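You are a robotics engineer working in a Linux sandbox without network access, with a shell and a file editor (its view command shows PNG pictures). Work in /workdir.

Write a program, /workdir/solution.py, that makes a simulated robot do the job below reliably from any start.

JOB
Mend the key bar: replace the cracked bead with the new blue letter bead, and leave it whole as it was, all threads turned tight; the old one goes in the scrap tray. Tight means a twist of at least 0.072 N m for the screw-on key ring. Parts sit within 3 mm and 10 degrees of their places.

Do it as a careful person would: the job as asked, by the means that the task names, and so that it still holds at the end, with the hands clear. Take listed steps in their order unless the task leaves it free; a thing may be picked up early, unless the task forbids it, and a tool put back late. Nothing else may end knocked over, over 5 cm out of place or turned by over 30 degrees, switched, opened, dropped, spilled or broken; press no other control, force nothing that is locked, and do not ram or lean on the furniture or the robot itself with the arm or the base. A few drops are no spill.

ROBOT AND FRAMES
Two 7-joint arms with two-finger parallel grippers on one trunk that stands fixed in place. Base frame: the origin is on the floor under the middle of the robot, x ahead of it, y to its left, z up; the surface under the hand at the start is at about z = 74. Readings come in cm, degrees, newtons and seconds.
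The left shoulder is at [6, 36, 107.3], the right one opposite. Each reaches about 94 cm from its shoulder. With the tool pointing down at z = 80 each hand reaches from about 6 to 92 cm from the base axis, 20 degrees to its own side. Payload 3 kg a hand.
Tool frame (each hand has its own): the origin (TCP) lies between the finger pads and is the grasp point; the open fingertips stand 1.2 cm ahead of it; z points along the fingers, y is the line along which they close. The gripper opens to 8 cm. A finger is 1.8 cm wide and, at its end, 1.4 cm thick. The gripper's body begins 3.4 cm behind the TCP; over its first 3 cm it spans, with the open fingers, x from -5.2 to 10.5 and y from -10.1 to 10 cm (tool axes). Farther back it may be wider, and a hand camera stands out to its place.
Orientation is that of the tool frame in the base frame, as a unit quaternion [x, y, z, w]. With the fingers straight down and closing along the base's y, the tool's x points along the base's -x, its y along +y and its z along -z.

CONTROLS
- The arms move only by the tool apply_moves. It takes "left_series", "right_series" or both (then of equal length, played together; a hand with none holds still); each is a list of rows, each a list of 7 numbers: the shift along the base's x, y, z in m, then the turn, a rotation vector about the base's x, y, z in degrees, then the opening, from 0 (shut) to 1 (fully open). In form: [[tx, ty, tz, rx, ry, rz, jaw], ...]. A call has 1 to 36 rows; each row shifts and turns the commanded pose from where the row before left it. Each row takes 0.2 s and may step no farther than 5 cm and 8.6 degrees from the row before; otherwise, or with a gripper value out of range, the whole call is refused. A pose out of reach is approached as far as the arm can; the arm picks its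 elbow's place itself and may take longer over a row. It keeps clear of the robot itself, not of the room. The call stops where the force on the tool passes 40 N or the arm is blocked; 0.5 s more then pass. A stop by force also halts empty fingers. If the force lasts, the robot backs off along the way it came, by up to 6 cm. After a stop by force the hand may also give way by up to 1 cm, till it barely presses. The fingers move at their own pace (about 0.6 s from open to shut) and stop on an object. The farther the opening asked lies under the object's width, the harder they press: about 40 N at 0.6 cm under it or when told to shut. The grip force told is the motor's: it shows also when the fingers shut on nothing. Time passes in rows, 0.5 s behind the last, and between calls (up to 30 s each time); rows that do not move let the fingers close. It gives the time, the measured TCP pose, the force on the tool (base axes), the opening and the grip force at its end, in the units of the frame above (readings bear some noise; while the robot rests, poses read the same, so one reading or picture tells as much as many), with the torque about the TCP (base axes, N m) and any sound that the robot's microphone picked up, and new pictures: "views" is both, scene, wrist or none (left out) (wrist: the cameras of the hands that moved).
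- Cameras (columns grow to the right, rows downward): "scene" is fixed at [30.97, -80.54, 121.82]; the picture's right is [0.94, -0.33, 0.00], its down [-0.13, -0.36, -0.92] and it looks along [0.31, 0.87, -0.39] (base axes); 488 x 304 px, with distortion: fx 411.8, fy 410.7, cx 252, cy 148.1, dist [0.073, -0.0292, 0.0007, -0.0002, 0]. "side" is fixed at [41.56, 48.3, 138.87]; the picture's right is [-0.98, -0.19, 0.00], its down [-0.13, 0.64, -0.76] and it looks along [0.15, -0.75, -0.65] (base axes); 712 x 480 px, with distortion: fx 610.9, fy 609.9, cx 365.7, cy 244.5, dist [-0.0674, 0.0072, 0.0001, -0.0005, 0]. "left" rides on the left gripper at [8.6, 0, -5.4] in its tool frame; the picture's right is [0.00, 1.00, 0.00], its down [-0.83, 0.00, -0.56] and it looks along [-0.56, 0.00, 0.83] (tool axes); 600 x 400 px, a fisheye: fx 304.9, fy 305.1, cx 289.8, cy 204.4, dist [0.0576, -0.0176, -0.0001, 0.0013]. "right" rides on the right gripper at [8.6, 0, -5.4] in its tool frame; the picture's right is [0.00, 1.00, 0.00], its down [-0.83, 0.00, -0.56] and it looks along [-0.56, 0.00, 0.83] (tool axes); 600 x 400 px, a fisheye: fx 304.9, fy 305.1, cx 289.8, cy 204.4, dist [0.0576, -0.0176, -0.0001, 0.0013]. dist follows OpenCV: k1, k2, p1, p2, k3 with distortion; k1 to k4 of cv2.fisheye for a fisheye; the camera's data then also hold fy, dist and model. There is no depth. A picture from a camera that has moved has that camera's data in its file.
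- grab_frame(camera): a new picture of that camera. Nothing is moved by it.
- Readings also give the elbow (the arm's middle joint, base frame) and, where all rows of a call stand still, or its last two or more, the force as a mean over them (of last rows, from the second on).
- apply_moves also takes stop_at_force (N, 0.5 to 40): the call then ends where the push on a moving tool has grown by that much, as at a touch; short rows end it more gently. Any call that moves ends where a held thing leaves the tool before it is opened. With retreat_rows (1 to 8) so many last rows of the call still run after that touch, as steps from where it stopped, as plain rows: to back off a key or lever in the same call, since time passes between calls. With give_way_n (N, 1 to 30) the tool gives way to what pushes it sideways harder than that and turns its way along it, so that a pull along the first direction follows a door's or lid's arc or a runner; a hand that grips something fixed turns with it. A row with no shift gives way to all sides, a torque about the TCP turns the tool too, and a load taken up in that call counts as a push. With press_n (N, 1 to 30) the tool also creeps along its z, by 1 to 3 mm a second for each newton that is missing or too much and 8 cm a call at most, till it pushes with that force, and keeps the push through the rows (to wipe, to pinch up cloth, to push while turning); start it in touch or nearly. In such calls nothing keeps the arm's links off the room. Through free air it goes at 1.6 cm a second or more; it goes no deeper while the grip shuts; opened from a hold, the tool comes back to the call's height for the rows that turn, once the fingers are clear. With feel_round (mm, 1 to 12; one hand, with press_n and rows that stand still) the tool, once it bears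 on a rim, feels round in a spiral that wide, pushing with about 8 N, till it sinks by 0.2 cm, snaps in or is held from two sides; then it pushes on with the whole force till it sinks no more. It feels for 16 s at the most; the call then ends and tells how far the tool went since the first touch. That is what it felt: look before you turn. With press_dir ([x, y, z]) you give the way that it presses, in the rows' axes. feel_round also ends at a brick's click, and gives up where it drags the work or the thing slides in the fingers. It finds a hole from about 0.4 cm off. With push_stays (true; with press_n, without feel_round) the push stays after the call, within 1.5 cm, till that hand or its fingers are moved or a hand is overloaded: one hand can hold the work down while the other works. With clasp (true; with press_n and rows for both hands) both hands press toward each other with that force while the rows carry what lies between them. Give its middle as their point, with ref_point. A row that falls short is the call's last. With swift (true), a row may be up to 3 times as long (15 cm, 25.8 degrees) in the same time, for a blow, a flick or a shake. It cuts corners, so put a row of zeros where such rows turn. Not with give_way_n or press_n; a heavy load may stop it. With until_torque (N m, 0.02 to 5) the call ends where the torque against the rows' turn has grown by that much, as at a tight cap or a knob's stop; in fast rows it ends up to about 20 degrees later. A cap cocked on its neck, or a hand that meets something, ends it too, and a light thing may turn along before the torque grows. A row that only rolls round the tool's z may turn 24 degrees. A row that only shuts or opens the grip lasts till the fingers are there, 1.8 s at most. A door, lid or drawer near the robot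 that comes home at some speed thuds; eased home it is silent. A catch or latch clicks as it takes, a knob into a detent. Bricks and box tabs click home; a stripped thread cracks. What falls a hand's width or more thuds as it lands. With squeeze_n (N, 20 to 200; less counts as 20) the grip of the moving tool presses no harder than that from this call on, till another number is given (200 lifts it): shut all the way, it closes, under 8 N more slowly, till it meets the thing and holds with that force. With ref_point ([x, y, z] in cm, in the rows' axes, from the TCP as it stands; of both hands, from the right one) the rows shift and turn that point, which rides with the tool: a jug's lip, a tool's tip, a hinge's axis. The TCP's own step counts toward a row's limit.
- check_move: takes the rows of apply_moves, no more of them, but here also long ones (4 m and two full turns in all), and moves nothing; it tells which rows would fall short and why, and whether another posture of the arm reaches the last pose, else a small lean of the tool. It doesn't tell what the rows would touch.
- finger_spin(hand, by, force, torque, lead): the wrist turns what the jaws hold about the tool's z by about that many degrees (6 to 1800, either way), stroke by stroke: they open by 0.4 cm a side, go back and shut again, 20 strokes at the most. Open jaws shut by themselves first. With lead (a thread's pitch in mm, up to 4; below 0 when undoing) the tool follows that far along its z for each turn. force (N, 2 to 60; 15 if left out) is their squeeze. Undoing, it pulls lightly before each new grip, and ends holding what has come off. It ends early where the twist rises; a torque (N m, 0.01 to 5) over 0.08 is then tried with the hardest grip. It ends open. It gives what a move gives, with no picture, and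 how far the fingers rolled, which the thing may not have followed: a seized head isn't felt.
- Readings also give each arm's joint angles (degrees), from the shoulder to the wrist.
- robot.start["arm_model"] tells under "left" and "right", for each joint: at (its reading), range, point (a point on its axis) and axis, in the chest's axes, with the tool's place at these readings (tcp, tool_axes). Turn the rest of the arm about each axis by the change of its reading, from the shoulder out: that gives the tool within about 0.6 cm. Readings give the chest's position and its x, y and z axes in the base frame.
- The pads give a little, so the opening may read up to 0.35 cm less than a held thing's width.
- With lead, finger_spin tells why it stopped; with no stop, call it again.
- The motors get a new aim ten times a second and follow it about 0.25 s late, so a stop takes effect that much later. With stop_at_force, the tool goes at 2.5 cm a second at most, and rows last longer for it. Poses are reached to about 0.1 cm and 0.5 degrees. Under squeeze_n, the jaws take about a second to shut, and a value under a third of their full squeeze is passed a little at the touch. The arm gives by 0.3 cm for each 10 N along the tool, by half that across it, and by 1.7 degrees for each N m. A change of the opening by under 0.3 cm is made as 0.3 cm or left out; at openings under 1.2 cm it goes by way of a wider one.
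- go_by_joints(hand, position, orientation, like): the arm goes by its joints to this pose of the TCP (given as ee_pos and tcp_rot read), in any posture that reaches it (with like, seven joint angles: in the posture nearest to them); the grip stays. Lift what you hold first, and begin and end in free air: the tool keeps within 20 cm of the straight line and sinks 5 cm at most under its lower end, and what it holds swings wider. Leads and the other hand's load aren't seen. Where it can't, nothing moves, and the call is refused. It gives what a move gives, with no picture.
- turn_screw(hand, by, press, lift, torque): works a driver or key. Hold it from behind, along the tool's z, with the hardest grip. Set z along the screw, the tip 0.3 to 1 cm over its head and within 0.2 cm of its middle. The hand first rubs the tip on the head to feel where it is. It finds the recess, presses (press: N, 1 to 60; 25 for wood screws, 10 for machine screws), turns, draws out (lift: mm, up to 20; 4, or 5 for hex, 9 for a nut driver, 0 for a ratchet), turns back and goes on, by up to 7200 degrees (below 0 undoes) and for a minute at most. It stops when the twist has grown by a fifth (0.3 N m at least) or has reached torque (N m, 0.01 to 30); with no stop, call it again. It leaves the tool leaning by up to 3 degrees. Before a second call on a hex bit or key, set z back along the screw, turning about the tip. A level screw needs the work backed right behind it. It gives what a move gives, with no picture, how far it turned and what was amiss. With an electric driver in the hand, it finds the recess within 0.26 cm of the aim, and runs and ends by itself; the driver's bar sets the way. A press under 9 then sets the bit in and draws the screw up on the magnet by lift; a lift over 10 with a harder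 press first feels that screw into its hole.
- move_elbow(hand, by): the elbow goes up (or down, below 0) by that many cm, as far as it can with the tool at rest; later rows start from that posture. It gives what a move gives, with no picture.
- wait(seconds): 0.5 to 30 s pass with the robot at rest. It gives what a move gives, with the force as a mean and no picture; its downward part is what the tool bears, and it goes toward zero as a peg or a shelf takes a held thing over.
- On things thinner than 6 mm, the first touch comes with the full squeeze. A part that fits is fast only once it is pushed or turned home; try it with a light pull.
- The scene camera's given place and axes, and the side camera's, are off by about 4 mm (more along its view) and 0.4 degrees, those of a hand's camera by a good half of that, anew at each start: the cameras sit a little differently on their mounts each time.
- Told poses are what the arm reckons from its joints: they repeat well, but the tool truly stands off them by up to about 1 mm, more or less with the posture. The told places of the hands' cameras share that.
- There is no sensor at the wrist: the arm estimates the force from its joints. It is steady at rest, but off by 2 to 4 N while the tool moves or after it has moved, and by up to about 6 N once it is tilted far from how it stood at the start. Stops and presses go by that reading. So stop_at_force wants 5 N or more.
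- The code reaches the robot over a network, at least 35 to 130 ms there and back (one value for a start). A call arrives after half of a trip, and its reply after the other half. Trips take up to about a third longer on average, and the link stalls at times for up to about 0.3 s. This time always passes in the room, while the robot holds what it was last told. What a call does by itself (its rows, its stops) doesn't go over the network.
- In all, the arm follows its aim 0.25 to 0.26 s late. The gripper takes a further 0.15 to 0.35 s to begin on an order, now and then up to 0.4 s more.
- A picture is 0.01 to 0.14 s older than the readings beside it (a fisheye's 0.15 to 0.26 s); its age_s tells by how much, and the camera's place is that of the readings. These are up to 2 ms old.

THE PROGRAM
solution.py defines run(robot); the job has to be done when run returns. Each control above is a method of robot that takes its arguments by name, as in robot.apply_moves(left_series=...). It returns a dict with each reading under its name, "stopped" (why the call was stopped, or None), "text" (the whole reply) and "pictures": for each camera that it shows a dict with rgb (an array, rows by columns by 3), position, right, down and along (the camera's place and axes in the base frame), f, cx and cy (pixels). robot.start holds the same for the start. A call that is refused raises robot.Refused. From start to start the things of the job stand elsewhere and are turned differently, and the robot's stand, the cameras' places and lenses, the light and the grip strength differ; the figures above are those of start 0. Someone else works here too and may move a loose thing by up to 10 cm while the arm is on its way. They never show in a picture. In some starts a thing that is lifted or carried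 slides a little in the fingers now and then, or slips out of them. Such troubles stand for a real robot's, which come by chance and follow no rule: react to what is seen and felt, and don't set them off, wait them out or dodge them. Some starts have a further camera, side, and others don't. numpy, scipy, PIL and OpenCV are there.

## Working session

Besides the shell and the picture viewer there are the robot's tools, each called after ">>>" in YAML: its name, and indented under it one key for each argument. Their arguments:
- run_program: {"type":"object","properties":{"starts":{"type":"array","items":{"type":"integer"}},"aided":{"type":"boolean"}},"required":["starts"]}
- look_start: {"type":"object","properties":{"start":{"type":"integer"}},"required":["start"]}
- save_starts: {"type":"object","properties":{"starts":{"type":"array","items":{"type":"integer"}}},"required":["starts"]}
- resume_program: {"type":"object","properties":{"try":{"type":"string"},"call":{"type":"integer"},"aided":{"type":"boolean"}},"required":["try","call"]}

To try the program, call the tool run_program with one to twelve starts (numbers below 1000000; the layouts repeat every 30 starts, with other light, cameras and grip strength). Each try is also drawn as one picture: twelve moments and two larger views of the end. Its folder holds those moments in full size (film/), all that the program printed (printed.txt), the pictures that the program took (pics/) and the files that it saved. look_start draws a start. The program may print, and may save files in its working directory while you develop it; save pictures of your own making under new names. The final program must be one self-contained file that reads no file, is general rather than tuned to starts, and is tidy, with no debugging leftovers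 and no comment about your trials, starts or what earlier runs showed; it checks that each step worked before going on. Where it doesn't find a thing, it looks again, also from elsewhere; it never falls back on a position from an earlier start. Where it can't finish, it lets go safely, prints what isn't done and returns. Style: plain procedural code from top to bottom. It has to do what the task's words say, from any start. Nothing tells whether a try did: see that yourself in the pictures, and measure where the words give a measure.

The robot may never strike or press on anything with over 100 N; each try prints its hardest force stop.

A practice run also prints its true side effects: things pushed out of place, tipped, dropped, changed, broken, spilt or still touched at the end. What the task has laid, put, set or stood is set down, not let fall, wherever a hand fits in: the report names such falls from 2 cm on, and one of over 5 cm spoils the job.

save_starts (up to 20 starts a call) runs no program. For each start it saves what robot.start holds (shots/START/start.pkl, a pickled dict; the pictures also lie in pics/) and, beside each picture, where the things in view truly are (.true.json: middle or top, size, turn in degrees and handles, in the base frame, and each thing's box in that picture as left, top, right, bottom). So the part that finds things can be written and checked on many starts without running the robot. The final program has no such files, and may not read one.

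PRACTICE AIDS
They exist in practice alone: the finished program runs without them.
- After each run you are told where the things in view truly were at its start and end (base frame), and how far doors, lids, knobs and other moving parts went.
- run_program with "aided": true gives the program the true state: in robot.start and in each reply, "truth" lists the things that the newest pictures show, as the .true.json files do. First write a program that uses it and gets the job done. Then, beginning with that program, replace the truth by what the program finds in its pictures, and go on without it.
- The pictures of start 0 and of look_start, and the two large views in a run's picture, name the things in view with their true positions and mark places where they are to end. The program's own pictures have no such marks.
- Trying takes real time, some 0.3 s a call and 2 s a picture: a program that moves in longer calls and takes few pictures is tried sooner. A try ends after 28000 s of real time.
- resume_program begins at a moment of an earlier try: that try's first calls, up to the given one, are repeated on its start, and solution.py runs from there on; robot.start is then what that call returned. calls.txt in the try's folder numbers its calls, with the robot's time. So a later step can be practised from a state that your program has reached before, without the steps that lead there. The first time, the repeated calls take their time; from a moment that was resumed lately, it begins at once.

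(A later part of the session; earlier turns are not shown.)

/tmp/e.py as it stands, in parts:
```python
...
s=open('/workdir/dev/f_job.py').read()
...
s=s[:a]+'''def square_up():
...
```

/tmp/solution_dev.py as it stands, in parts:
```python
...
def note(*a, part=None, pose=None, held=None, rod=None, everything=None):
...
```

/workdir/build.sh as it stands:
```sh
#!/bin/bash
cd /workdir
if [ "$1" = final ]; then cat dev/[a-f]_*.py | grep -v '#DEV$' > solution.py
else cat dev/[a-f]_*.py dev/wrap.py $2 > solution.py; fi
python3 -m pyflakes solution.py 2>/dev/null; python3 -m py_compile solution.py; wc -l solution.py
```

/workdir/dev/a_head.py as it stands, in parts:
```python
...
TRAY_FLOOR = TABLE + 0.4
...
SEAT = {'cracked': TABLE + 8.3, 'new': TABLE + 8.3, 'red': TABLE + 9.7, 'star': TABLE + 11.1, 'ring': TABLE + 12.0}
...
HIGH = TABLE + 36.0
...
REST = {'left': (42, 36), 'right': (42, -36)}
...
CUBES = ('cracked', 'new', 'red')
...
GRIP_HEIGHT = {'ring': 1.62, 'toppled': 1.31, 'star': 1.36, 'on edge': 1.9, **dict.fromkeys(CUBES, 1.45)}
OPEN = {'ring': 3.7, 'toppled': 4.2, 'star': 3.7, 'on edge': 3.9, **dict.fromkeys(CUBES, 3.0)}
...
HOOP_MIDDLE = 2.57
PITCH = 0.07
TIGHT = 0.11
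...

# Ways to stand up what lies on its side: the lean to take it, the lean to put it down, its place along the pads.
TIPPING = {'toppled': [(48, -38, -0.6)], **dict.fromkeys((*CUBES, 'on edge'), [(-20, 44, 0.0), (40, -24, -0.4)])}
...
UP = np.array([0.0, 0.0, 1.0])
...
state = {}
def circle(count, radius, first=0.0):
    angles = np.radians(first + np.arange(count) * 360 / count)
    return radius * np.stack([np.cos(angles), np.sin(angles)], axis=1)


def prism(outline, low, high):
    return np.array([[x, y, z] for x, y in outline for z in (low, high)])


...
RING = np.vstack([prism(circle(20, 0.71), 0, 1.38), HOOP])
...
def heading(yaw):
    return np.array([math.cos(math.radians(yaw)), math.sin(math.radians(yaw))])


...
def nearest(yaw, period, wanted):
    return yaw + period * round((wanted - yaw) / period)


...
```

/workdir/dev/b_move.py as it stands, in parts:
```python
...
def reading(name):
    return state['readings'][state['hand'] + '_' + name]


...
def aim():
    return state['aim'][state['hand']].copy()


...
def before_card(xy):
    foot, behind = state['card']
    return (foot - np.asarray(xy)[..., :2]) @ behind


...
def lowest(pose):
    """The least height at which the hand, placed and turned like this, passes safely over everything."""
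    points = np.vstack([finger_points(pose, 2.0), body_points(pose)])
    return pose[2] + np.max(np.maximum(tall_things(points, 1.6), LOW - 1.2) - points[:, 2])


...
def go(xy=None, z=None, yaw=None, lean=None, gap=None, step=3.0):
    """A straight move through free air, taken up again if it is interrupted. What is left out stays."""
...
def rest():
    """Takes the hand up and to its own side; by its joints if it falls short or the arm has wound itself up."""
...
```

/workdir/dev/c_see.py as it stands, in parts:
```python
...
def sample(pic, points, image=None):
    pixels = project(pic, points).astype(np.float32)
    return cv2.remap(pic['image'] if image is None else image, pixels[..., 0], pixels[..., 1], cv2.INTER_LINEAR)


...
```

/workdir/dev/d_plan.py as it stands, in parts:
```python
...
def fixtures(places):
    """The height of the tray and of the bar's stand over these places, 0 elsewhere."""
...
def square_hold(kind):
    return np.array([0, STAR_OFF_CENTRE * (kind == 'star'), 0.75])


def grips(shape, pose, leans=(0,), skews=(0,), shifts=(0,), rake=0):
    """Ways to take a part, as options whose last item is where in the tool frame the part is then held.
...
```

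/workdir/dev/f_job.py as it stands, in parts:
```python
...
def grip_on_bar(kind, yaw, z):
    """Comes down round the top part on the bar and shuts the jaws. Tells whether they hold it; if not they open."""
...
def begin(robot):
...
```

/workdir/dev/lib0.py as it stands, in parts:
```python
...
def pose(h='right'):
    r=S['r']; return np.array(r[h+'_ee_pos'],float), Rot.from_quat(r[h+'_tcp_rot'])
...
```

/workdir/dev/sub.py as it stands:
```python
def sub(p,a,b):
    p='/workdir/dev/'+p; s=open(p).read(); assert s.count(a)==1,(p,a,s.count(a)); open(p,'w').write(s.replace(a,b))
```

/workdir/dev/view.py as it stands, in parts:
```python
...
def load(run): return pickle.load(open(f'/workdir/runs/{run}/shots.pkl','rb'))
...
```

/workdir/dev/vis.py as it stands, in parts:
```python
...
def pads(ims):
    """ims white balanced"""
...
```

```bash
cd /workdir && cat > dev/x_twist.py <<'E'
def DEVRUN(robot):
    import pickle
    old = pickle.load(open('/workdir/shots/0/start.pkl', 'rb'))
    robot.start = {'arm_model': old['arm_model'], **robot.start}
    begin(robot); state['hand'] = 'right'; DEV['aided'] = True
    state['gap']['right'] = 3.7
    def ring():
        r = robot.grab_frame(camera='right')
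        t = [t for t in r['truth'] if t['name'] == 'screw-on key ring' and 'centre' in t][0]
        b = [t for t in r['truth'] if t['name'] == 'bead bar' and 'centre' in t]
        return t, (b[0]['yaw'] + 90 if b else np.nan)
    t, b = ring()
    go(gap=3.7); go(xy=t['centre'][:2], z=87.72, lean=0)
    go(yaw=nearest(t['yaw'], 180, 180)); go(gap=0)
    note('grip', reading('grip_force'))
    go(yaw=140)
    for k in range(22):
        go(yaw=aim()[3] - 4)
        state['readings'].update(robot.wait(seconds=0.6))
        t, b = ring()
        note('T', round(aim()[3] - 90), 'ring', (t['yaw']) % 180 - 90, 'bar', b, 'tz', reading('wrist_torque')[2])
    for k in range(12):
        go(yaw=aim()[3] + 4)
        state['readings'].update(robot.wait(seconds=0.6))
        t, b = ring()
        note('B', round(aim()[3] - 90), 'ring', (t['yaw']) % 180 - 90, 'bar', b, 'tz', reading('wrist_torque')[2])
E
./build.sh dev dev/x_twist.py; sed -n 546,551p runs/062_start363/calls.txt;  sed -n 483,488p runs/062_start311/calls.txt; sed -n 455,460p runs/062_start377/calls.txt
```

```text
1502 solution.py
546 749.0 s apply_moves
547 750.2 s apply_moves
548 758.4 s finger_spin
549 758.5 s grab_frame
550 759.8 s apply_moves
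551 760.5 s apply_moves
483 667.5 s apply_moves
484 668.6 s apply_moves
485 676.8 s finger_spin
486 676.9 s grab_frame
487 678.1 s apply_moves
488 678.9 s apply_moves
455 601.2 s apply_moves
456 602.4 s apply_moves
457 610.6 s finger_spin
458 610.6 s grab_frame
459 611.9 s apply_moves
460 612.7 s apply_moves
```

>>> resume_program:
  try: "062_start363"
  call: 549
  aided: true

```text
start 363: the program ran to its end; ended at 834 s after 110 calls; force stops 0; side effects: kb ring is still touched; picture: runs/063_start363/film.png
truly, at the start (base frame, cm): flower bead middle [78.5, -6.5, 77.6], turned -90.0 degrees; letter bead middle [78.5, -6.5, 78.8], turned -90.0 degrees; letter bead middle [78.5, -6.5, 80.2], turned -90.0 degrees; letter bead middle [78.5, -6.5, 81.6], turned -90.0 degrees; letter bead middle [87.9, -7.5, 74.7], turned -20.0 degrees; letter bead middle [78.5, -6.5, 84.4], turned -90.0 degrees; star bead middle [78.6, -6.5, 85.5], turned -90.0 degrees; screw-on key ring middle [78.5, -6.6, 88.0], turned -90.0 degrees; cracked bead middle [78.5, -6.5, 83.0], turned -90.0 degrees; scrap tray top [75.2, 2.6, 74.4], turned 38.0 degrees; capsule cup middle [65.5, -44.0, 75.3], turned -90.0 degrees; spare bead middle [75.5, -28.8, 75.6], turned -86.0 degrees; scrap tray middle [75.2, 2.6, 75.1], turned 38.0 degrees; capsule cup middle [64.5, -52.5, 75.3], turned -90.0 degrees; capsule cup middle [75.0, -44.0, 75.3], turned -90.0 degrees; felt bead board middle [75.5, -26.5, 74.5], turned -90.0 degrees
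truly, at the end (base frame, cm): flower bead middle [78.5, -6.5, 77.6], turned -86.0 degrees; letter bead middle [78.5, -6.5, 78.8], turned -87.0 degrees; letter bead middle [78.5, -6.6, 80.2], turned -86.0 degrees; letter bead middle [78.5, -6.6, 81.6], turned -87.0 degrees; letter bead middle [78.4, -6.6, 83.0], turned 94.0 degrees; letter bead middle [78.5, -6.6, 84.4], turned -86.0 degrees; star bead middle [78.6, -6.5, 85.5], turned -81.0 degrees; screw-on key ring middle [78.4, -6.5, 88.0], turned 117.0 degrees; cracked bead middle [75.0, 2.7, 75.1], turned 145.0 degrees; scrap tray top [75.2, 2.6, 74.4], turned 38.0 degrees; scrap tray middle [75.2, 2.6, 75.1], turned 38.0 degrees; spare bead middle [75.5, -19.6, 75.6], turned -89.0 degrees; felt bead board middle [75.5, -26.5, 74.5], turned -90.0 degrees; spare bead middle [75.5, -28.8, 75.6], turned -86.0 degrees; leaflet middle [103.1, -18.7, 87.3], turned -94.0 degrees; capsule cup middle [75.0, -44.0, 75.3], turned -90.0 degrees
```

>>> resume_program:
  try: "062_start311"
  call: 486
  aided: true

```text
start 311: the program ran to its end; ended at 757 s after 110 calls; force stops 0; side effects: kb ring is still touched; picture: runs/064_start311/film.png
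truly, at the start (base frame, cm): flower bead middle [73.5, -6.5, 77.6], turned -90.0 degrees; letter bead middle [73.5, -6.5, 78.8], turned -90.0 degrees; letter bead middle [73.5, -6.5, 80.2], turned -90.0 degrees; letter bead middle [73.5, -6.5, 81.6], turned -90.0 degrees; letter bead middle [87.1, -0.8, 74.7], turned -139.0 degrees; letter bead middle [73.5, -6.5, 84.4], turned -90.0 degrees; star bead middle [73.6, -6.5, 85.5], turned -90.0 degrees; screw-on key ring middle [73.5, -6.6, 88.0], turned -90.0 degrees; cracked bead middle [73.5, -6.5, 83.0], turned -90.0 degrees; scrap tray top [71.5, 13.5, 74.4], turned -90.0 degrees; spare bead middle [70.5, -19.6, 75.6], turned -89.0 degrees; spare bead middle [70.5, -28.8, 75.6], turned -86.0 degrees; felt bead board middle [70.5, -26.5, 74.5], turned -90.0 degrees; scrap tray middle [71.5, 13.5, 75.1], turned -90.0 degrees; capsule cup middle [60.5, -44.0, 75.3], turned -90.0 degrees; capsule cup middle [70.0, -44.0, 75.3], turned -90.0 degrees
truly, at the end (base frame, cm): bead bar middle [73.5, -6.5, 81.0], turned -86.0 degrees; flower bead middle [73.5, -6.6, 77.7], turned -86.0 degrees; letter bead middle [73.5, -6.6, 78.8], turned -86.0 degrees; letter bead middle [73.5, -6.6, 80.2], turned -86.0 degrees; letter bead middle [73.5, -6.6, 81.6], turned -86.0 degrees; letter bead middle [73.5, -6.6, 83.0], turned 3.0 degrees; letter bead middle [73.5, -6.6, 84.4], turned -88.0 degrees; star bead middle [73.6, -6.6, 85.5], turned -90.0 degrees; screw-on key ring middle [73.5, -6.6, 88.0], turned -66.0 degrees; cracked bead middle [71.6, 13.6, 75.1], turned 180.0 degrees; scrap tray top [71.5, 13.5, 74.4], turned -90.0 degrees; spare bead middle [70.5, -19.6, 75.6], turned -89.0 degrees; scrap tray middle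 [71.5, 13.5, 75.1], turned -90.0 degrees; felt bead board middle [70.5, -26.5, 74.5], turned -90.0 degrees; spare bead middle [70.5, -28.8, 75.6], turned -86.0 degrees; leaflet middle [102.5, -16.1, 87.3], turned -91.0 degrees
```

>>> resume_program:
  try: "062_start377"
  call: 458
  aided: true

```text
start 377: the program ran to its end; ended at 686 s after 110 calls; force stops 0; side effects: kb ring is still touched; picture: runs/065_start377/film.png
truly, at the start (base frame, cm): bead bar middle [58.5, -11.5, 81.0], turned -90.0 degrees; flower bead middle [58.5, -11.5, 77.6], turned -90.0 degrees; letter bead middle [58.5, -11.5, 78.8], turned -90.0 degrees; letter bead middle [58.5, -11.5, 80.2], turned -90.0 degrees; letter bead middle [58.5, -11.5, 81.6], turned -90.0 degrees; letter bead middle [58.1, -18.6, 74.7], turned 171.0 degrees; letter bead middle [58.5, -11.5, 84.4], turned -90.0 degrees; star bead middle [58.6, -11.5, 85.5], turned -90.0 degrees; screw-on key ring middle [58.5, -11.6, 88.0], turned -90.0 degrees; cracked bead middle [58.5, -11.5, 83.0], turned -90.0 degrees; scrap tray top [56.5, 8.5, 74.4], turned -90.0 degrees; suede tassel middle [99.9, 30.0, 104.5], turned -86.0 degrees; scrap tray middle [56.5, 8.5, 75.1], turned -90.0 degrees; spare bead middle [55.5, -33.8, 75.6], turned -86.0 degrees; spare bead middle [55.5, -24.6, 75.6], turned -89.0 degrees; felt bead board middle [55.5, -31.5, 74.5], turned -90.0 degrees
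truly, at the end (base frame, cm): bead bar middle [58.5, -11.5, 81.0], turned -86.0 degrees; flower bead middle [58.5, -11.6, 77.6], turned -84.0 degrees; letter bead middle [58.5, -11.6, 78.8], turned -84.0 degrees; letter bead middle [58.5, -11.6, 80.2], turned -84.0 degrees; letter bead middle [58.5, -11.6, 81.6], turned -84.0 degrees; letter bead middle [58.5, -11.6, 83.0], turned 96.0 degrees; letter bead middle [58.5, -11.6, 84.4], turned -84.0 degrees; star bead middle [58.7, -11.6, 85.5], turned -85.0 degrees; screw-on key ring middle [58.6, -11.5, 88.0], turned -62.0 degrees; cracked bead middle [56.5, 8.1, 75.1], turned -180.0 degrees; scrap tray top [56.5, 8.5, 74.4], turned -90.0 degrees; spare bead middle [55.5, -24.6, 75.6], turned -89.0 degrees; scrap tray middle [56.5, 8.5, 75.1], turned -90.0 degrees; felt bead board middle [55.5, -31.5, 74.5], turned -90.0 degrees; spare bead middle [55.5, -33.8, 75.6], turned -86.0 degrees; leaflet middle [85.8, -5.4, 87.3], turned -106.0 degrees
```

```bash
cd /workdir; paste <(cut -d' ' -f3- runs/063_start363/log.txt | head -35) <(cut -d' ' -f3- runs/064_start311/log.txt| head -35) <(cut -d' ' -f3- runs/065_start377/log.txt| head -35) | sed -e 's/\.0 / /g' | column -t -s$'\t'
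```

```text
bash: column: command not found
```

```bash
cd /workdir && paste <(cut -d' ' -f3- runs/063_start363/log.txt | head -35) <(cut -d' ' -f3- runs/064_start311/log.txt| head -35) <(cut -d' ' -f3- runs/065_start377/log.txt| head -35) | sed -e 's/\.0 / /g' -e 's/ring //g' -e 's/bar /b/g' -e 's/tz //g'
```

```text
grip 38.9	grip 28.5	grip 40.4
T 46 46 b-4 0.04	T 46 46 b-4 0.16	T 46 46 b-4 0.0
T 42 42 b-4 0.04	T 42 42 b-4 0.14	T 42 42 b-4 -0.02
T 38 39 b-4 0.04	T 38 38 b-4 0.1	T 38 38 b-4 0.06
T 34 34 b-4 0.04	T 34 34 b-4 0.11	T 34 34 b-4 -0.07
T 30 31 b-4 -0.03	T 30 30 b-4 0.17	T 30 30 b-4 -0.12
T 26 26 b-4 -0.09	T 26 26 b-4 0.21	T 26 26 b-4 0.14
T 22 22 b-4 -0.03	T 22 22 b-4 0.22	T 22 22 b-4 0.16
T 18 19 b-4 0.01	T 18 18 b-4 0.06	T 18 18 b-4 -0.03
T 14 14 b-4 0.0	T 14 14 b-4 0.14	T 14 14 b-4 0.04
T 10 11 b-4 0.03	T 10 10 b-5 0.13	T 10 10 b-5 -0.02
T 6 6 b-4 0.06	T 6 6 b-4 0.04	T 6 6 b-5 0.06
T 2 2 bnan 0.09	T 2 3 b-5 0.18	T 2 2 b-5 0.01
T -2 -1 bnan 0.04	T -2 3 b-4 0.16	T -2 -2 b-5 0.0
T -6 -6 b-5 0.0	T -6 3 b-4 0.11	T -6 -6 b-5 0.28
T -10 -9 b-5 0.07	T -10 3 b-4 0.11	T -10 -9 b-6 0.1
T -14 -13 b-5 0.07	T -14 2 b-5 0.18	T -14 -13 b-6 0.18
T -18 -17 b-5 0.06	T -18 1 b-5 0.23	T -18 -14 b-6 0.14
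T -22 -19 b-5 0.06	T -22 -2 b-5 0.25	T -22 -14 b-5 0.04
T -26 -19 b-5 0.04	T -26 -6 b-5 0.25	T -26 -14 b-5 0.16
T -30 -19 b-5 0.13	T -30 -7 b-5 0.24	T -30 -14 b-6 0.18
T -34 -19 b-5 0.16	T -34 -10 b-5 0.15	T -34 -16 b-6 0.2
T -38 -21 b-5 0.22	T -38 -10 b-5 0.23	T -38 -19 b-6 0.23
B -34 -17 b-2 0.0	B -34 -7 b-2 0.11	B -34 -15 b-3 0.05
B -30 -13 b2 0.01	B -30 -3 b2 0.05	B -30 -11 b1 -0.1
B -26 -9 b5 -0.06	B -26 0 b4 0.01	B -26 -8 b5 0.05
B -22 -5 b5 -0.16	B -22 0 b4 0.03	B -22 -4 b6 -0.14
B -18 -1 b5 -0.13	B -18 0 b5 -0.12	B -18 0 b6 -0.12
B -14 3 b5 -0.14	B -14 1 b5 -0.11	B -14 4 b6 -0.11
B -10 7 b4 -0.11	B -10 4 b5 -0.05	B -10 8 b5 -0.06
B -6 11 b4 -0.1	B -6 8 b5 0.03	B -6 12 b5 -0.13
B -2 15 b4 -0.13	B -2 12 b5 0.03	B -2 16 b5 -0.25
B 2 19 bnan -0.1	B 2 16 b5 -0.06	B 2 20 b5 0.06
B 6 23 b4 0.03	B 6 20 b4 -0.05	B 6 24 b4 -0.05
B 10 27 bnan -0.02	B 10 24 b4 0.05	B 10 28 b4 -0.04
```

```bash
cd /workdir && cat > dev/ringstat4.py <<'E'
import glob,re,sys,numpy as np
def w(a): return (a-90+90)%180-90
R=[]
for d in sorted(glob.glob('runs/0*_start*')):
    if int(d[5:8])<41: continue
    try: L=open(d+'/log.txt').read().split('\n')
    except: continue
    ent=None; spins=[]; grip=None
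    for l in L:
        l=re.sub(' +',' ',l)
        y=re.search(r'HELD \[.*?\] yaw(-?[\d.]+)',l); b=re.search(r'BAR z[\d.]+ yaw(-?[\d.]+)',l)
        if ' gripped ring' in l and grip is None: grip=float(l.split()[5])
        if ' entry ' in l and y and 'STAR' in l: ent=w(float(y[1]))-(float(b[1])+90 if b else 2); spins=[]
        if ' spin ' in l:
            spins.append(('twist' in l[:140], float(y[1]) if y else np.nan, float((re.search(r'rolled: ([\d.]+)',l) or [0,0])[1]), float(b[1])+90 if b else np.nan))
    k=[i for i,s in enumerate(spins) if s[0]]
    if ent is None or not k or grip is None: continue
    k=k[0]; R.append((grip, ent, w(spins[k-1][1]-90), spins[k][2], w(spins[k][1]), w(spins[-1][1]), w(spins[-1][1])-ent, d[5:]))
R.sort()
for g0,g1 in ((20,24),(24,28),(28,32),(32,36),(36,38),(38,46)):
    S=[r for r in R if g0<=r[0]<g1]
    print(g0,g1,'final-ent:',sorted(int(r[6]) for r in S))
print([ (r[0],int(r[2]),int(r[3]),int(r[4]),int(r[5])) for r in R if r[0]>35])
print([ (r[0],int(r[2]),int(r[3]),int(r[4]),int(r[5])) for r in R if r[0]<25])
E
python3 dev/ringstat4.py
```

```text
20 24 final-ent: [-29, -28, -27, -26, -26, -26, -26, -25, -25, -24, -24, -24, -23, -21]
24 28 final-ent: [-30, -29, -27, -27, -27, -26, -26, -25, -25, -25, -24, -22]
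28 32 final-ent: [-34, -33, -32, -28, -28, -28, -27, -27, -27, -27, -26, -26, -24]
32 36 final-ent: [-31, -30, -30, -28, -27, -26, -26, -26, -25, -24, -24, -24, -24, -23, -22]
36 38 final-ent: [-45, -31, -28, -28, -28, -27, -27, -26, -26, -26, -23]
38 46 final-ent: [-40, -39, -31, -29, -29, -28, -27, -27, -27, -27, -27, -26, -26, -26, -25, -25, -25, -25, -25, -24, -23, -22, -22, 3]
[(35.1, -1, 112, 6, -3), (35.1, 5, 101, 5, 0), (35.6, -3, 115, -2, -9), (35.7, 1, 101, 3, -5), (35.8, 2, 101, 3, -5), (35.9, 8, 105, 9, 2), (36.0, 2, 101, 11, 2), (36.1, 5, 101, 8, 0), (36.2, 19, 94, 1, -2), (36.5, -14, 94, -29, -30), (37.0, 11, 106, 9, 1), (37.2, 4, 94, 5, -5), (37.4, 3, 113, 7, -2), (37.7, 8, 94, 1, -2), (37.8, 3, 101, 2, -5), (37.9, 4, 101, 0, -2), (37.9, 8, 95, 2, -5), (38.1, 16, 94, 5, -1), (38.4, 1, 112, 5, -4), (38.4, 5, 94, 8, 4), (38.7, -13, 94, -30, -30), (39.1, 1, 101, 13, 4), (39.1, 14, 94, 7, -4), (39.8, 2, 94, 3, -5), (40.0, 13, 106, 8, 0), (40.2, 7, 94, -10, -13), (40.7, 17, 102, 5, -2), (40.7, 15, 101, 7, 0), (40.7, 15, 94, 5, 0), (40.8, 13, 101, 8, 2), (41.0, 16, 102, 6, 0), (41.0, 18, 101, 8, -1), (41.2, 8, 100, 6, -1), (42.5, 11, 112, 2, -4), (42.5, 19, 101, 3, -3), (43.7, 6, 105, 6, -2), (44.0, 7, 102, 3, -4), (44.0, 9, 102, 4, -2), (44.1, 19, 48, 43, 30), (44.3, 13, 94, 3, -1), (44.3, 7, 94, 6, 1)]
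[(20.4, 19, 101, 7, 2), (20.8, 15, 95, 4, 1), (21.0, 6, 95, 4, 0), (21.2, 16, 94, 0, -3), (21.6, -13, 122, 0, -4), (21.8, 8, 101, 2, -1), (21.8, 16, 102, 4, 0), (22.1, 18, 101, 4, -2), (22.4, 8, 101, 3, -2), (22.5, 2, 101, 4, -2), (23.0, 14, 94, 1, -2), (23.3, 14, 94, 8, 1), (23.4, 4, 101, 8, 1), (23.7, 17, 112, 3, -4), (24.3, -1, 93, 1, -3), (24.6, 15, 95, 5, 1)]
```

```bash
cd /workdir
awk 'length > 122 && !/#DEV$/ {print FILENAME":"FNR":"length": "$0}' dev/[a-f]_*.py
```

```text
dev/a_head.py:83:127: SHAPE = {'ring': RING, 'toppled': Rotation.from_euler('zy', [90, 99], degrees=True).apply(RING - HOOP_MIDDLE * UP) + 0.51 * UP,
dev/a_head.py:84:126:          'star': prism(circle(5, 1.29, -90), 0.17, 0.65), 'on edge': prism(circle(5, 1.29), -0.24, 0.24)[:, ::-1] + 1.05 * UP,
dev/a_head.py:92:134:                   [(x, y, z) for x, z in ((9.6, -4.5), (11, -6.7), (7.5, -6), (6, -7), (4.5, -8), (9.5, -9)) for y in (-1.5, 0, 1.5)],
dev/a_head.py:93:124:                   prism(circle(20, 4.8), -11.5, -14), prism(circle(20, 5.6), -16.5, -19), prism(circle(20, 5.6), -22, -25)])
dev/b_move.py:172:133:         state['readings'].update(robot.go_by_joints(hand=hand, position=[*REST[hand], HIGH], orientation=[0, 1, 0, 0], like=posture))
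dev/b_move.py:231:123:     short = re.search(r'fall short: row ([\d, ]+)', state['robot'].check_move(**{state['hand'] + '_series': rows})['text'])
dev/c_see.py:50:124:     """White balance from the table, the most purple of the large surfaces; the camera's true place from the finger pads."""
dev/c_see.py:188:125:     image = sample(pics[np.argmax(squareness)], middle + steps[:, None, None] * top + steps[:, None] * np.cross(top, normal))
dev/c_see.py:315:124:     return max(range(54, 126), key=lambda yaw: np.corrcoef(pink, np.cos(5 * np.radians(np.array(angles) + 90 - yaw)))[0, 1])
dev/d_plan.py:37:131:     return np.clip(heights[rows, columns] - points[:, 2], 0, 1).sum() + 20 * np.clip(fixtures(between) - between[:, 2], 0, 1).sum()
dev/d_plan.py:78:125:         hold = square_hold(shape) + (shift, rake * (4 - OPEN[shape] / 2), 0.45 - (0.45 - 0.9 * abs(sin) - shift * sin) / cos)
dev/d_plan.py:80:124:             reluctance = abs(lean) / 20 + abs(skew) / 20 + abs(shift) + 3 * max(0, hold[2] - 1.1) + abs(yaw - pose[3]) / 200
dev/e_parts.py:28:128:     others = state['others'] + [pose for other, pose in state['loose'].items() if other != kind and 'ring' not in (kind, other)]
dev/e_parts.py:38:123:     misfit, pose, shape = min(((*fit(pics, shape, guess, margins), shape) for shape in shapes), key=lambda found: found[0])
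dev/e_parts.py:69:125:     z = max(pose[2] + SHAPE[shape][:, 2].max() + 4.2, *(lowest((*pose[:2], 0, any_yaw, 0)) for any_yaw in range(0, 360, 15)))
dev/e_parts.py:113:135:         options = [(rank / 2 + abs(yaw - nearest(wanted, 360, yaw)) / 60, np.array([*spot, z, yaw, lean]), reading('finger_gap') + 1.5)
dev/e_parts.py:146:155:     part, skews = state['loose'][kind], {'toppled': (25, 50), 'on edge': (30, 60, 90), 'star': (12, 24), 'ring': (15, 30, 60, 90)}.get(shape, (10, 20, 30))
dev/e_parts.py:149:137:     choice = choose(ground, grips(shape, part, leans, (0, *skews, *np.negative(skews)), shifts), 12 if left_may_be_better else 30, tried)
dev/e_parts.py:151:131:         options = [option for rake in (-1, 1) for option in grips(shape, part, range(-27, 34, 3), range(-40, 45, 5), shifts, rake)]
dev/e_parts.py:216:130:         for a, b, lean in itertools.product((0, -1, 1, -2, 2, -3, 3), (0, -1, 1, -2, 2), (0, -10, 10, -18, 20, -24, 28, -30, 36)):
dev/e_parts.py:217:132:             point = (*(tray[:2] + a * heading(tray[3]) + b * heading(tray[3] + 90)), TRAY_FLOOR + 0.7 * np.abs(heading(lean)).sum())
dev/f_job.py:9:128:         rods = [ring for ring in sightings(views, 'ring', SEAT['ring'] + 1.3) if any(apart(ring, star) < 2.2 for star in stars)]
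dev/f_job.py:15:129:         beads = [bead for bead in sightings(views, 'new', TABLE + 1.1) if before_card(bead) > -0.5 and apart(bead, rods[0]) < 48]
dev/f_job.py:63:124:     """Shuts the jaws on the ring's cap, with the pads along the hoop; looks anew if need be. Tells whether they hold it."""
dev/f_job.py:85:139:         risen = min(np.arange(-0.1, lift + 0.3, 0.05), key=lambda up: np.abs(side_view(pic, across, heights + up, 0.7)[0] - before).mean())
dev/f_job.py:117:127:         if pose is None or not grip_on_bar(kind, pose[3], SEAT[kind] + GRIP_HEIGHT[kind] + state['undone'] * (kind == 'ring')):
dev/f_job.py:210:125:         reply = state['robot'].finger_spin(hand=hand, by=max(min(aim()[3], 180), 6), force=30, torque=TIGHT, lead=10 * PITCH)
dev/f_job.py:222:123:     """Tells whether the tight ring sits down on the beads. If it stopped short of its old heading, turns it on to that."""
```

```bash
cd /workdir && ./build.sh final && cp solution.py /tmp/before.py && mkdir -p old/v3 && cp dev/[a-f]_*.py old/v3/ && python3 - <<'E'
exec(open('/workdir/dev/sub.py').read())
sub('a_head.py', """SHAPE = {'ring': RING, 'toppled': Rotation.from_euler('zy', [90, 99], degrees=True).apply(RING - HOOP_MIDDLE * UP) + 0.51 * UP,
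         'star': prism(circle(5, 1.29, -90), 0.17, 0.65), 'on edge': prism""", """SHAPE = {'ring': RING,
         'toppled': Rotation.from_euler('zy', [90, 99], degrees=True).apply(RING - HOOP_MIDDLE * UP) + 0.51 * UP,
         'star': prism(circle(5, 1.29, -90), 0.17, 0.65),
         'on edge': prism""")
sub('a_head.py', "(9.5, -9)) for y in (-1.5, 0, 1.5)],", "(9.5, -9))\n                   for y in (-1.5, 0, 1.5)],")
sub('a_head.py', "-16.5, -19), prism(circle(20, 5.6), -22, -25)])", "-16.5, -19),\n                  prism(circle(20, 5.6), -22, -25)])")
sub('b_move.py', "        state['readings'].update(robot.go_by_joints(hand=hand, position=[*REST[hand], HIGH], orientation=[0, 1, 0, 0], like=posture))",
 "        reply = robot.go_by_joints(hand=hand, position=[*REST[hand], HIGH], orientation=[0, 1, 0, 0], like=posture)\n        state['readings'].update(reply)")
sub('b_move.py', "    short = re.search(r'fall short: row ([\\d, ]+)', state['robot'].check_move(**{state['hand'] + '_series': rows})['text'])",
 "    reply = state['robot'].check_move(**{state['hand'] + '_series': rows})\n    short = re.search(r'fall short: row ([\\d, ]+)', reply['text'])")
sub('c_see.py', "White balance from the table, the most purple of the large surfaces; the camera's true place from the finger pads.", "White balance from the table, the most purple large surface; the camera's true place from the finger pads.")
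sub('c_see.py', "    image = sample(pics[np.argmax(squareness)], middle + steps", "    image = sample(pics[np.argmax(squareness)],\n                   middle + steps")
sub('c_see.py', "    return max(range(54, 126), key=lambda yaw: np.corrcoef", "    return max(range(54, 126),\n               key=lambda yaw: np.corrcoef")
sub('d_plan.py', "    return np.clip(heights[rows, columns] - points[:, 2], 0, 1).sum() + 20 * np.clip(fixtures(between) - between[:, 2], 0, 1).sum()",
 "    return (np.clip(heights[rows, columns] - points[:, 2], 0, 1).sum()\n            + 20 * np.clip(fixtures(between) - between[:, 2], 0, 1).sum())")
sub('d_plan.py', "        hold = square_hold(shape) + (shift, rake * (4 - OPEN[shape] / 2), 0.45 - (0.45 - 0.9 * abs(sin) - shift * sin) / cos)",
 "        depth = 0.45 - (0.45 - 0.9 * abs(sin) - shift * sin) / cos\n        hold = square_hold(shape) + (shift, rake * (4 - OPEN[shape] / 2), depth)")
sub('d_plan.py', "            reluctance = abs(lean) / 20 + abs(skew) / 20 + abs(shift) + 3 * max(0, hold[2] - 1.1) + abs(yaw - pose[3]) / 200",
 "            reluctance = (abs(lean) / 20 + abs(skew) / 20 + abs(shift) + 3 * max(0, hold[2] - 1.1)\n                          + abs(yaw - pose[3]) / 200)")
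sub('e_parts.py', "state['loose'].items() if other != kind and 'ring' not in (kind, other)]", "state['loose'].items()\n                                if other != kind and 'ring' not in (kind, other)]")
sub('e_parts.py', "for shape in shapes), key=lambda found: found[0])", "for shape in shapes),\n                              key=lambda found: found[0])")
sub('e_parts.py', "+ 4.2, *(lowest(", "+ 4.2,\n            *(lowest(")
sub('e_parts.py', "        options = [(rank / 2 + abs(yaw - nearest(wanted, 360, yaw)) / 60, np.array([*spot, z, yaw, lean]), reading('finger_gap') + 1.5)\n",
 "        options = [(rank / 2 + abs(yaw - nearest(wanted, 360, yaw)) / 60, np.array([*spot, z, yaw, lean]),\n                    reading('finger_gap') + 1.5)\n")
sub('e_parts.py', "    part, skews = state['loose'][kind], {'toppled': (25, 50), 'on edge': (30, 60, 90), 'star': (12, 24), 'ring': (15, 30, 60, 90)}.get(shape, (10, 20, 30))\n    leans, shifts = (-28, -20, -10, 0, 10, 17, 23, 29, 35, 41, 47), (-0.5, 0, 0.5)\n",
 "    part, leans, shifts = state['loose'][kind], (-28, -20, -10, 0, 10, 17, 23, 29, 35, 41, 47), (-0.5, 0, 0.5)\n    skews = (0, *SKEWS[shape], *np.negative(SKEWS[shape]))\n")
sub('e_parts.py', "grips(shape, part, leans, (0, *skews, *np.negative(skews)), shifts)", "grips(shape, part, leans, skews, shifts)")
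sub('a_head.py', "# Ways to stand up what lies", "# How far askew a part may be taken where it is hard to get at.\nSKEWS = {'ring': (15, 30, 60, 90), 'toppled': (25, 50), 'star': (12, 24), 'on edge': (30, 60, 90),\n         **dict.fromkeys(CUBES, (10, 20, 30))}\n\n# Ways to stand up what lies")
sub('e_parts.py', "for rake in (-1, 1) for option in grips(", "for rake in (-1, 1)\n                   for option in grips(")
sub('e_parts.py', "(0, -1, 1, -2, 2), (0, -10, 10, -18, 20, -24, 28, -30, 36)):", "(0, -1, 1, -2, 2),\n                                            (0, -10, 10, -18, 20, -24, 28, -30, 36)):")
sub('e_parts.py', "heading(tray[3] + 90)), TRAY_FLOOR + 0.7", "heading(tray[3] + 90)),\n                     TRAY_FLOOR + 0.7")
sub('f_job.py', "SEAT['ring'] + 1.3) if any(apart", "SEAT['ring'] + 1.3)\n                if any(apart")
sub('f_job.py', "TABLE + 1.1) if before_card(bead)", "TABLE + 1.1)\n                 if before_card(bead)")
sub('f_job.py', "Shuts the jaws on the ring's cap, with the pads along the hoop; looks anew if need be. Tells whether they hold it.", "Shuts the jaws on the ring's cap, pads along the hoop; looks anew if need be. Tells whether they hold it.")
sub('f_job.py', "lift + 0.3, 0.05), key=lambda up", "lift + 0.3, 0.05),\n                    key=lambda up")
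sub('f_job.py', "        if pose is None or not grip_on_bar(kind, pose[3], SEAT[kind] + GRIP_HEIGHT[kind] + state['undone'] * (kind == 'ring')):",
 "        z = SEAT[kind] + GRIP_HEIGHT[kind] + state['undone'] * (kind == 'ring')\n        if pose is None or not grip_on_bar(kind, pose[3], z):")
sub('f_job.py', "force=30, torque=TIGHT, lead=10 * PITCH)", "force=30, torque=TIGHT,\n                                           lead=10 * PITCH)")
sub('f_job.py', "Tells whether the tight ring sits down on the beads. If it stopped short of its old heading, turns it on to that.", "Tells whether the tight ring sits down on the beads. If it is short of its old heading, turns it on.")
E
./build.sh final; python3 - <<'E'
import ast,difflib
a,b=[ast.unparse(ast.parse(open(f).read())).split('\n') for f in ('/tmp/before.py','/workdir/solution.py')]
for l in difflib.unified_diff(a,b,n=0,lineterm=''):
    if l[0] in '+-': print(l[:210])
E
awk 'length > 122' solution.py | wc -l; grep -nE "note\(|DEV|open\(|pickle|truth|start [0-9]|traceback" solution.py; python3 -c "import pyflakes" 2>&1
```

```text
1373 solution.py
1400 solution.py
--- 
+++ 
+SKEWS = {'ring': (15, 30, 60, 90), 'toppled': (25, 50), 'star': (12, 24), 'on edge': (30, 60, 90), **dict.fromkeys(CUBES, (10, 20, 30))}
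-        state['readings'].update(robot.go_by_joints(hand=hand, position=[*REST[hand], HIGH], orientation=[0, 1, 0, 0], like=posture))
+        reply = robot.go_by_joints(hand=hand, position=[*REST[hand], HIGH], orientation=[0, 1, 0, 0], like=posture)
+        state['readings'].update(reply)
-    short = re.search('fall short: row ([\\d, ]+)', state['robot'].check_move(**{state['hand'] + '_series': rows})['text'])
+    reply = state['robot'].check_move(**{state['hand'] + '_series': rows})
+    short = re.search('fall short: row ([\\d, ]+)', reply['text'])
-    """White balance from the table, the most purple of the large surfaces; the camera's true place from the finger pads."""
+    """White balance from the table, the most purple large surface; the camera's true place from the finger pads."""
-        hold = square_hold(shape) + (shift, rake * (4 - OPEN[shape] / 2), 0.45 - (0.45 - 0.9 * abs(sin) - shift * sin) / cos)
+        depth = 0.45 - (0.45 - 0.9 * abs(sin) - shift * sin) / cos
+        hold = square_hold(shape) + (shift, rake * (4 - OPEN[shape] / 2), depth)
-    part, skews = (state['loose'][kind], {'toppled': (25, 50), 'on edge': (30, 60, 90), 'star': (12, 24), 'ring': (15, 30, 60, 90)}.get(shape, (10, 20, 30)))
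-    leans, shifts = ((-28, -20, -10, 0, 10, 17, 23, 29, 35, 41, 47), (-0.5, 0, 0.5))
+    part, leans, shifts = (state['loose'][kind], (-28, -20, -10, 0, 10, 17, 23, 29, 35, 41, 47), (-0.5, 0, 0.5))
+    skews = (0, *SKEWS[shape], *np.negative(SKEWS[shape]))
-    choice = choose(ground, grips(shape, part, leans, (0, *skews, *np.negative(skews)), shifts), 12 if left_may_be_better else 30, tried)
+    choice = choose(ground, grips(shape, part, leans, skews, shifts), 12 if left_may_be_better else 30, tried)
-    """Shuts the jaws on the ring's cap, with the pads along the hoop; looks anew if need be. Tells whether they hold it."""
+    """Shuts the jaws on the ring's cap, pads along the hoop; looks anew if need be. Tells whether they hold it."""
-        if pose is None or not grip_on_bar(kind, pose[3], SEAT[kind] + GRIP_HEIGHT[kind] + state['undone'] * (kind == 'ring')):
+        z = SEAT[kind] + GRIP_HEIGHT[kind] + state['undone'] * (kind == 'ring')
+        if pose is None or not grip_on_bar(kind, pose[3], z):
-    """Tells whether the tight ring sits down on the beads. If it stopped short of its old heading, turns it on to that."""
+    """Tells whether the tight ring sits down on the beads. If it is short of its old heading, turns it on."""
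0
Traceback (most recent call last):
  File "<string>", line 1, in <module>
    import pyflakes
ModuleNotFoundError: No module named 'pyflakes'
```

```bash
cd /workdir && python3 - <<'E'
import dis,types,builtins,importlib.util
src=open('solution.py').read(); code=compile(src,'s','exec'); g={}; exec(code,g)
used=set()
def walk(c):
    for i in dis.get_instructions(c):
        if i.opname in('LOAD_GLOBAL','LOAD_NAME'): used.add(i.argval)
    for k in c.co_consts:
        if isinstance(k,types.CodeType): walk(k)
walk(code)
print('undefined',[n for n in used if n not in g and not hasattr(builtins,n)])
print('unused',[n for n in g if n not in used and not n.startswith('__')])
E
cp solution.py final_candidate_2.py; md5sum solution.py
```

```text
undefined []
unused ['run']
a4502c4277a2b840c2e331bd4debe53d  solution.py
```

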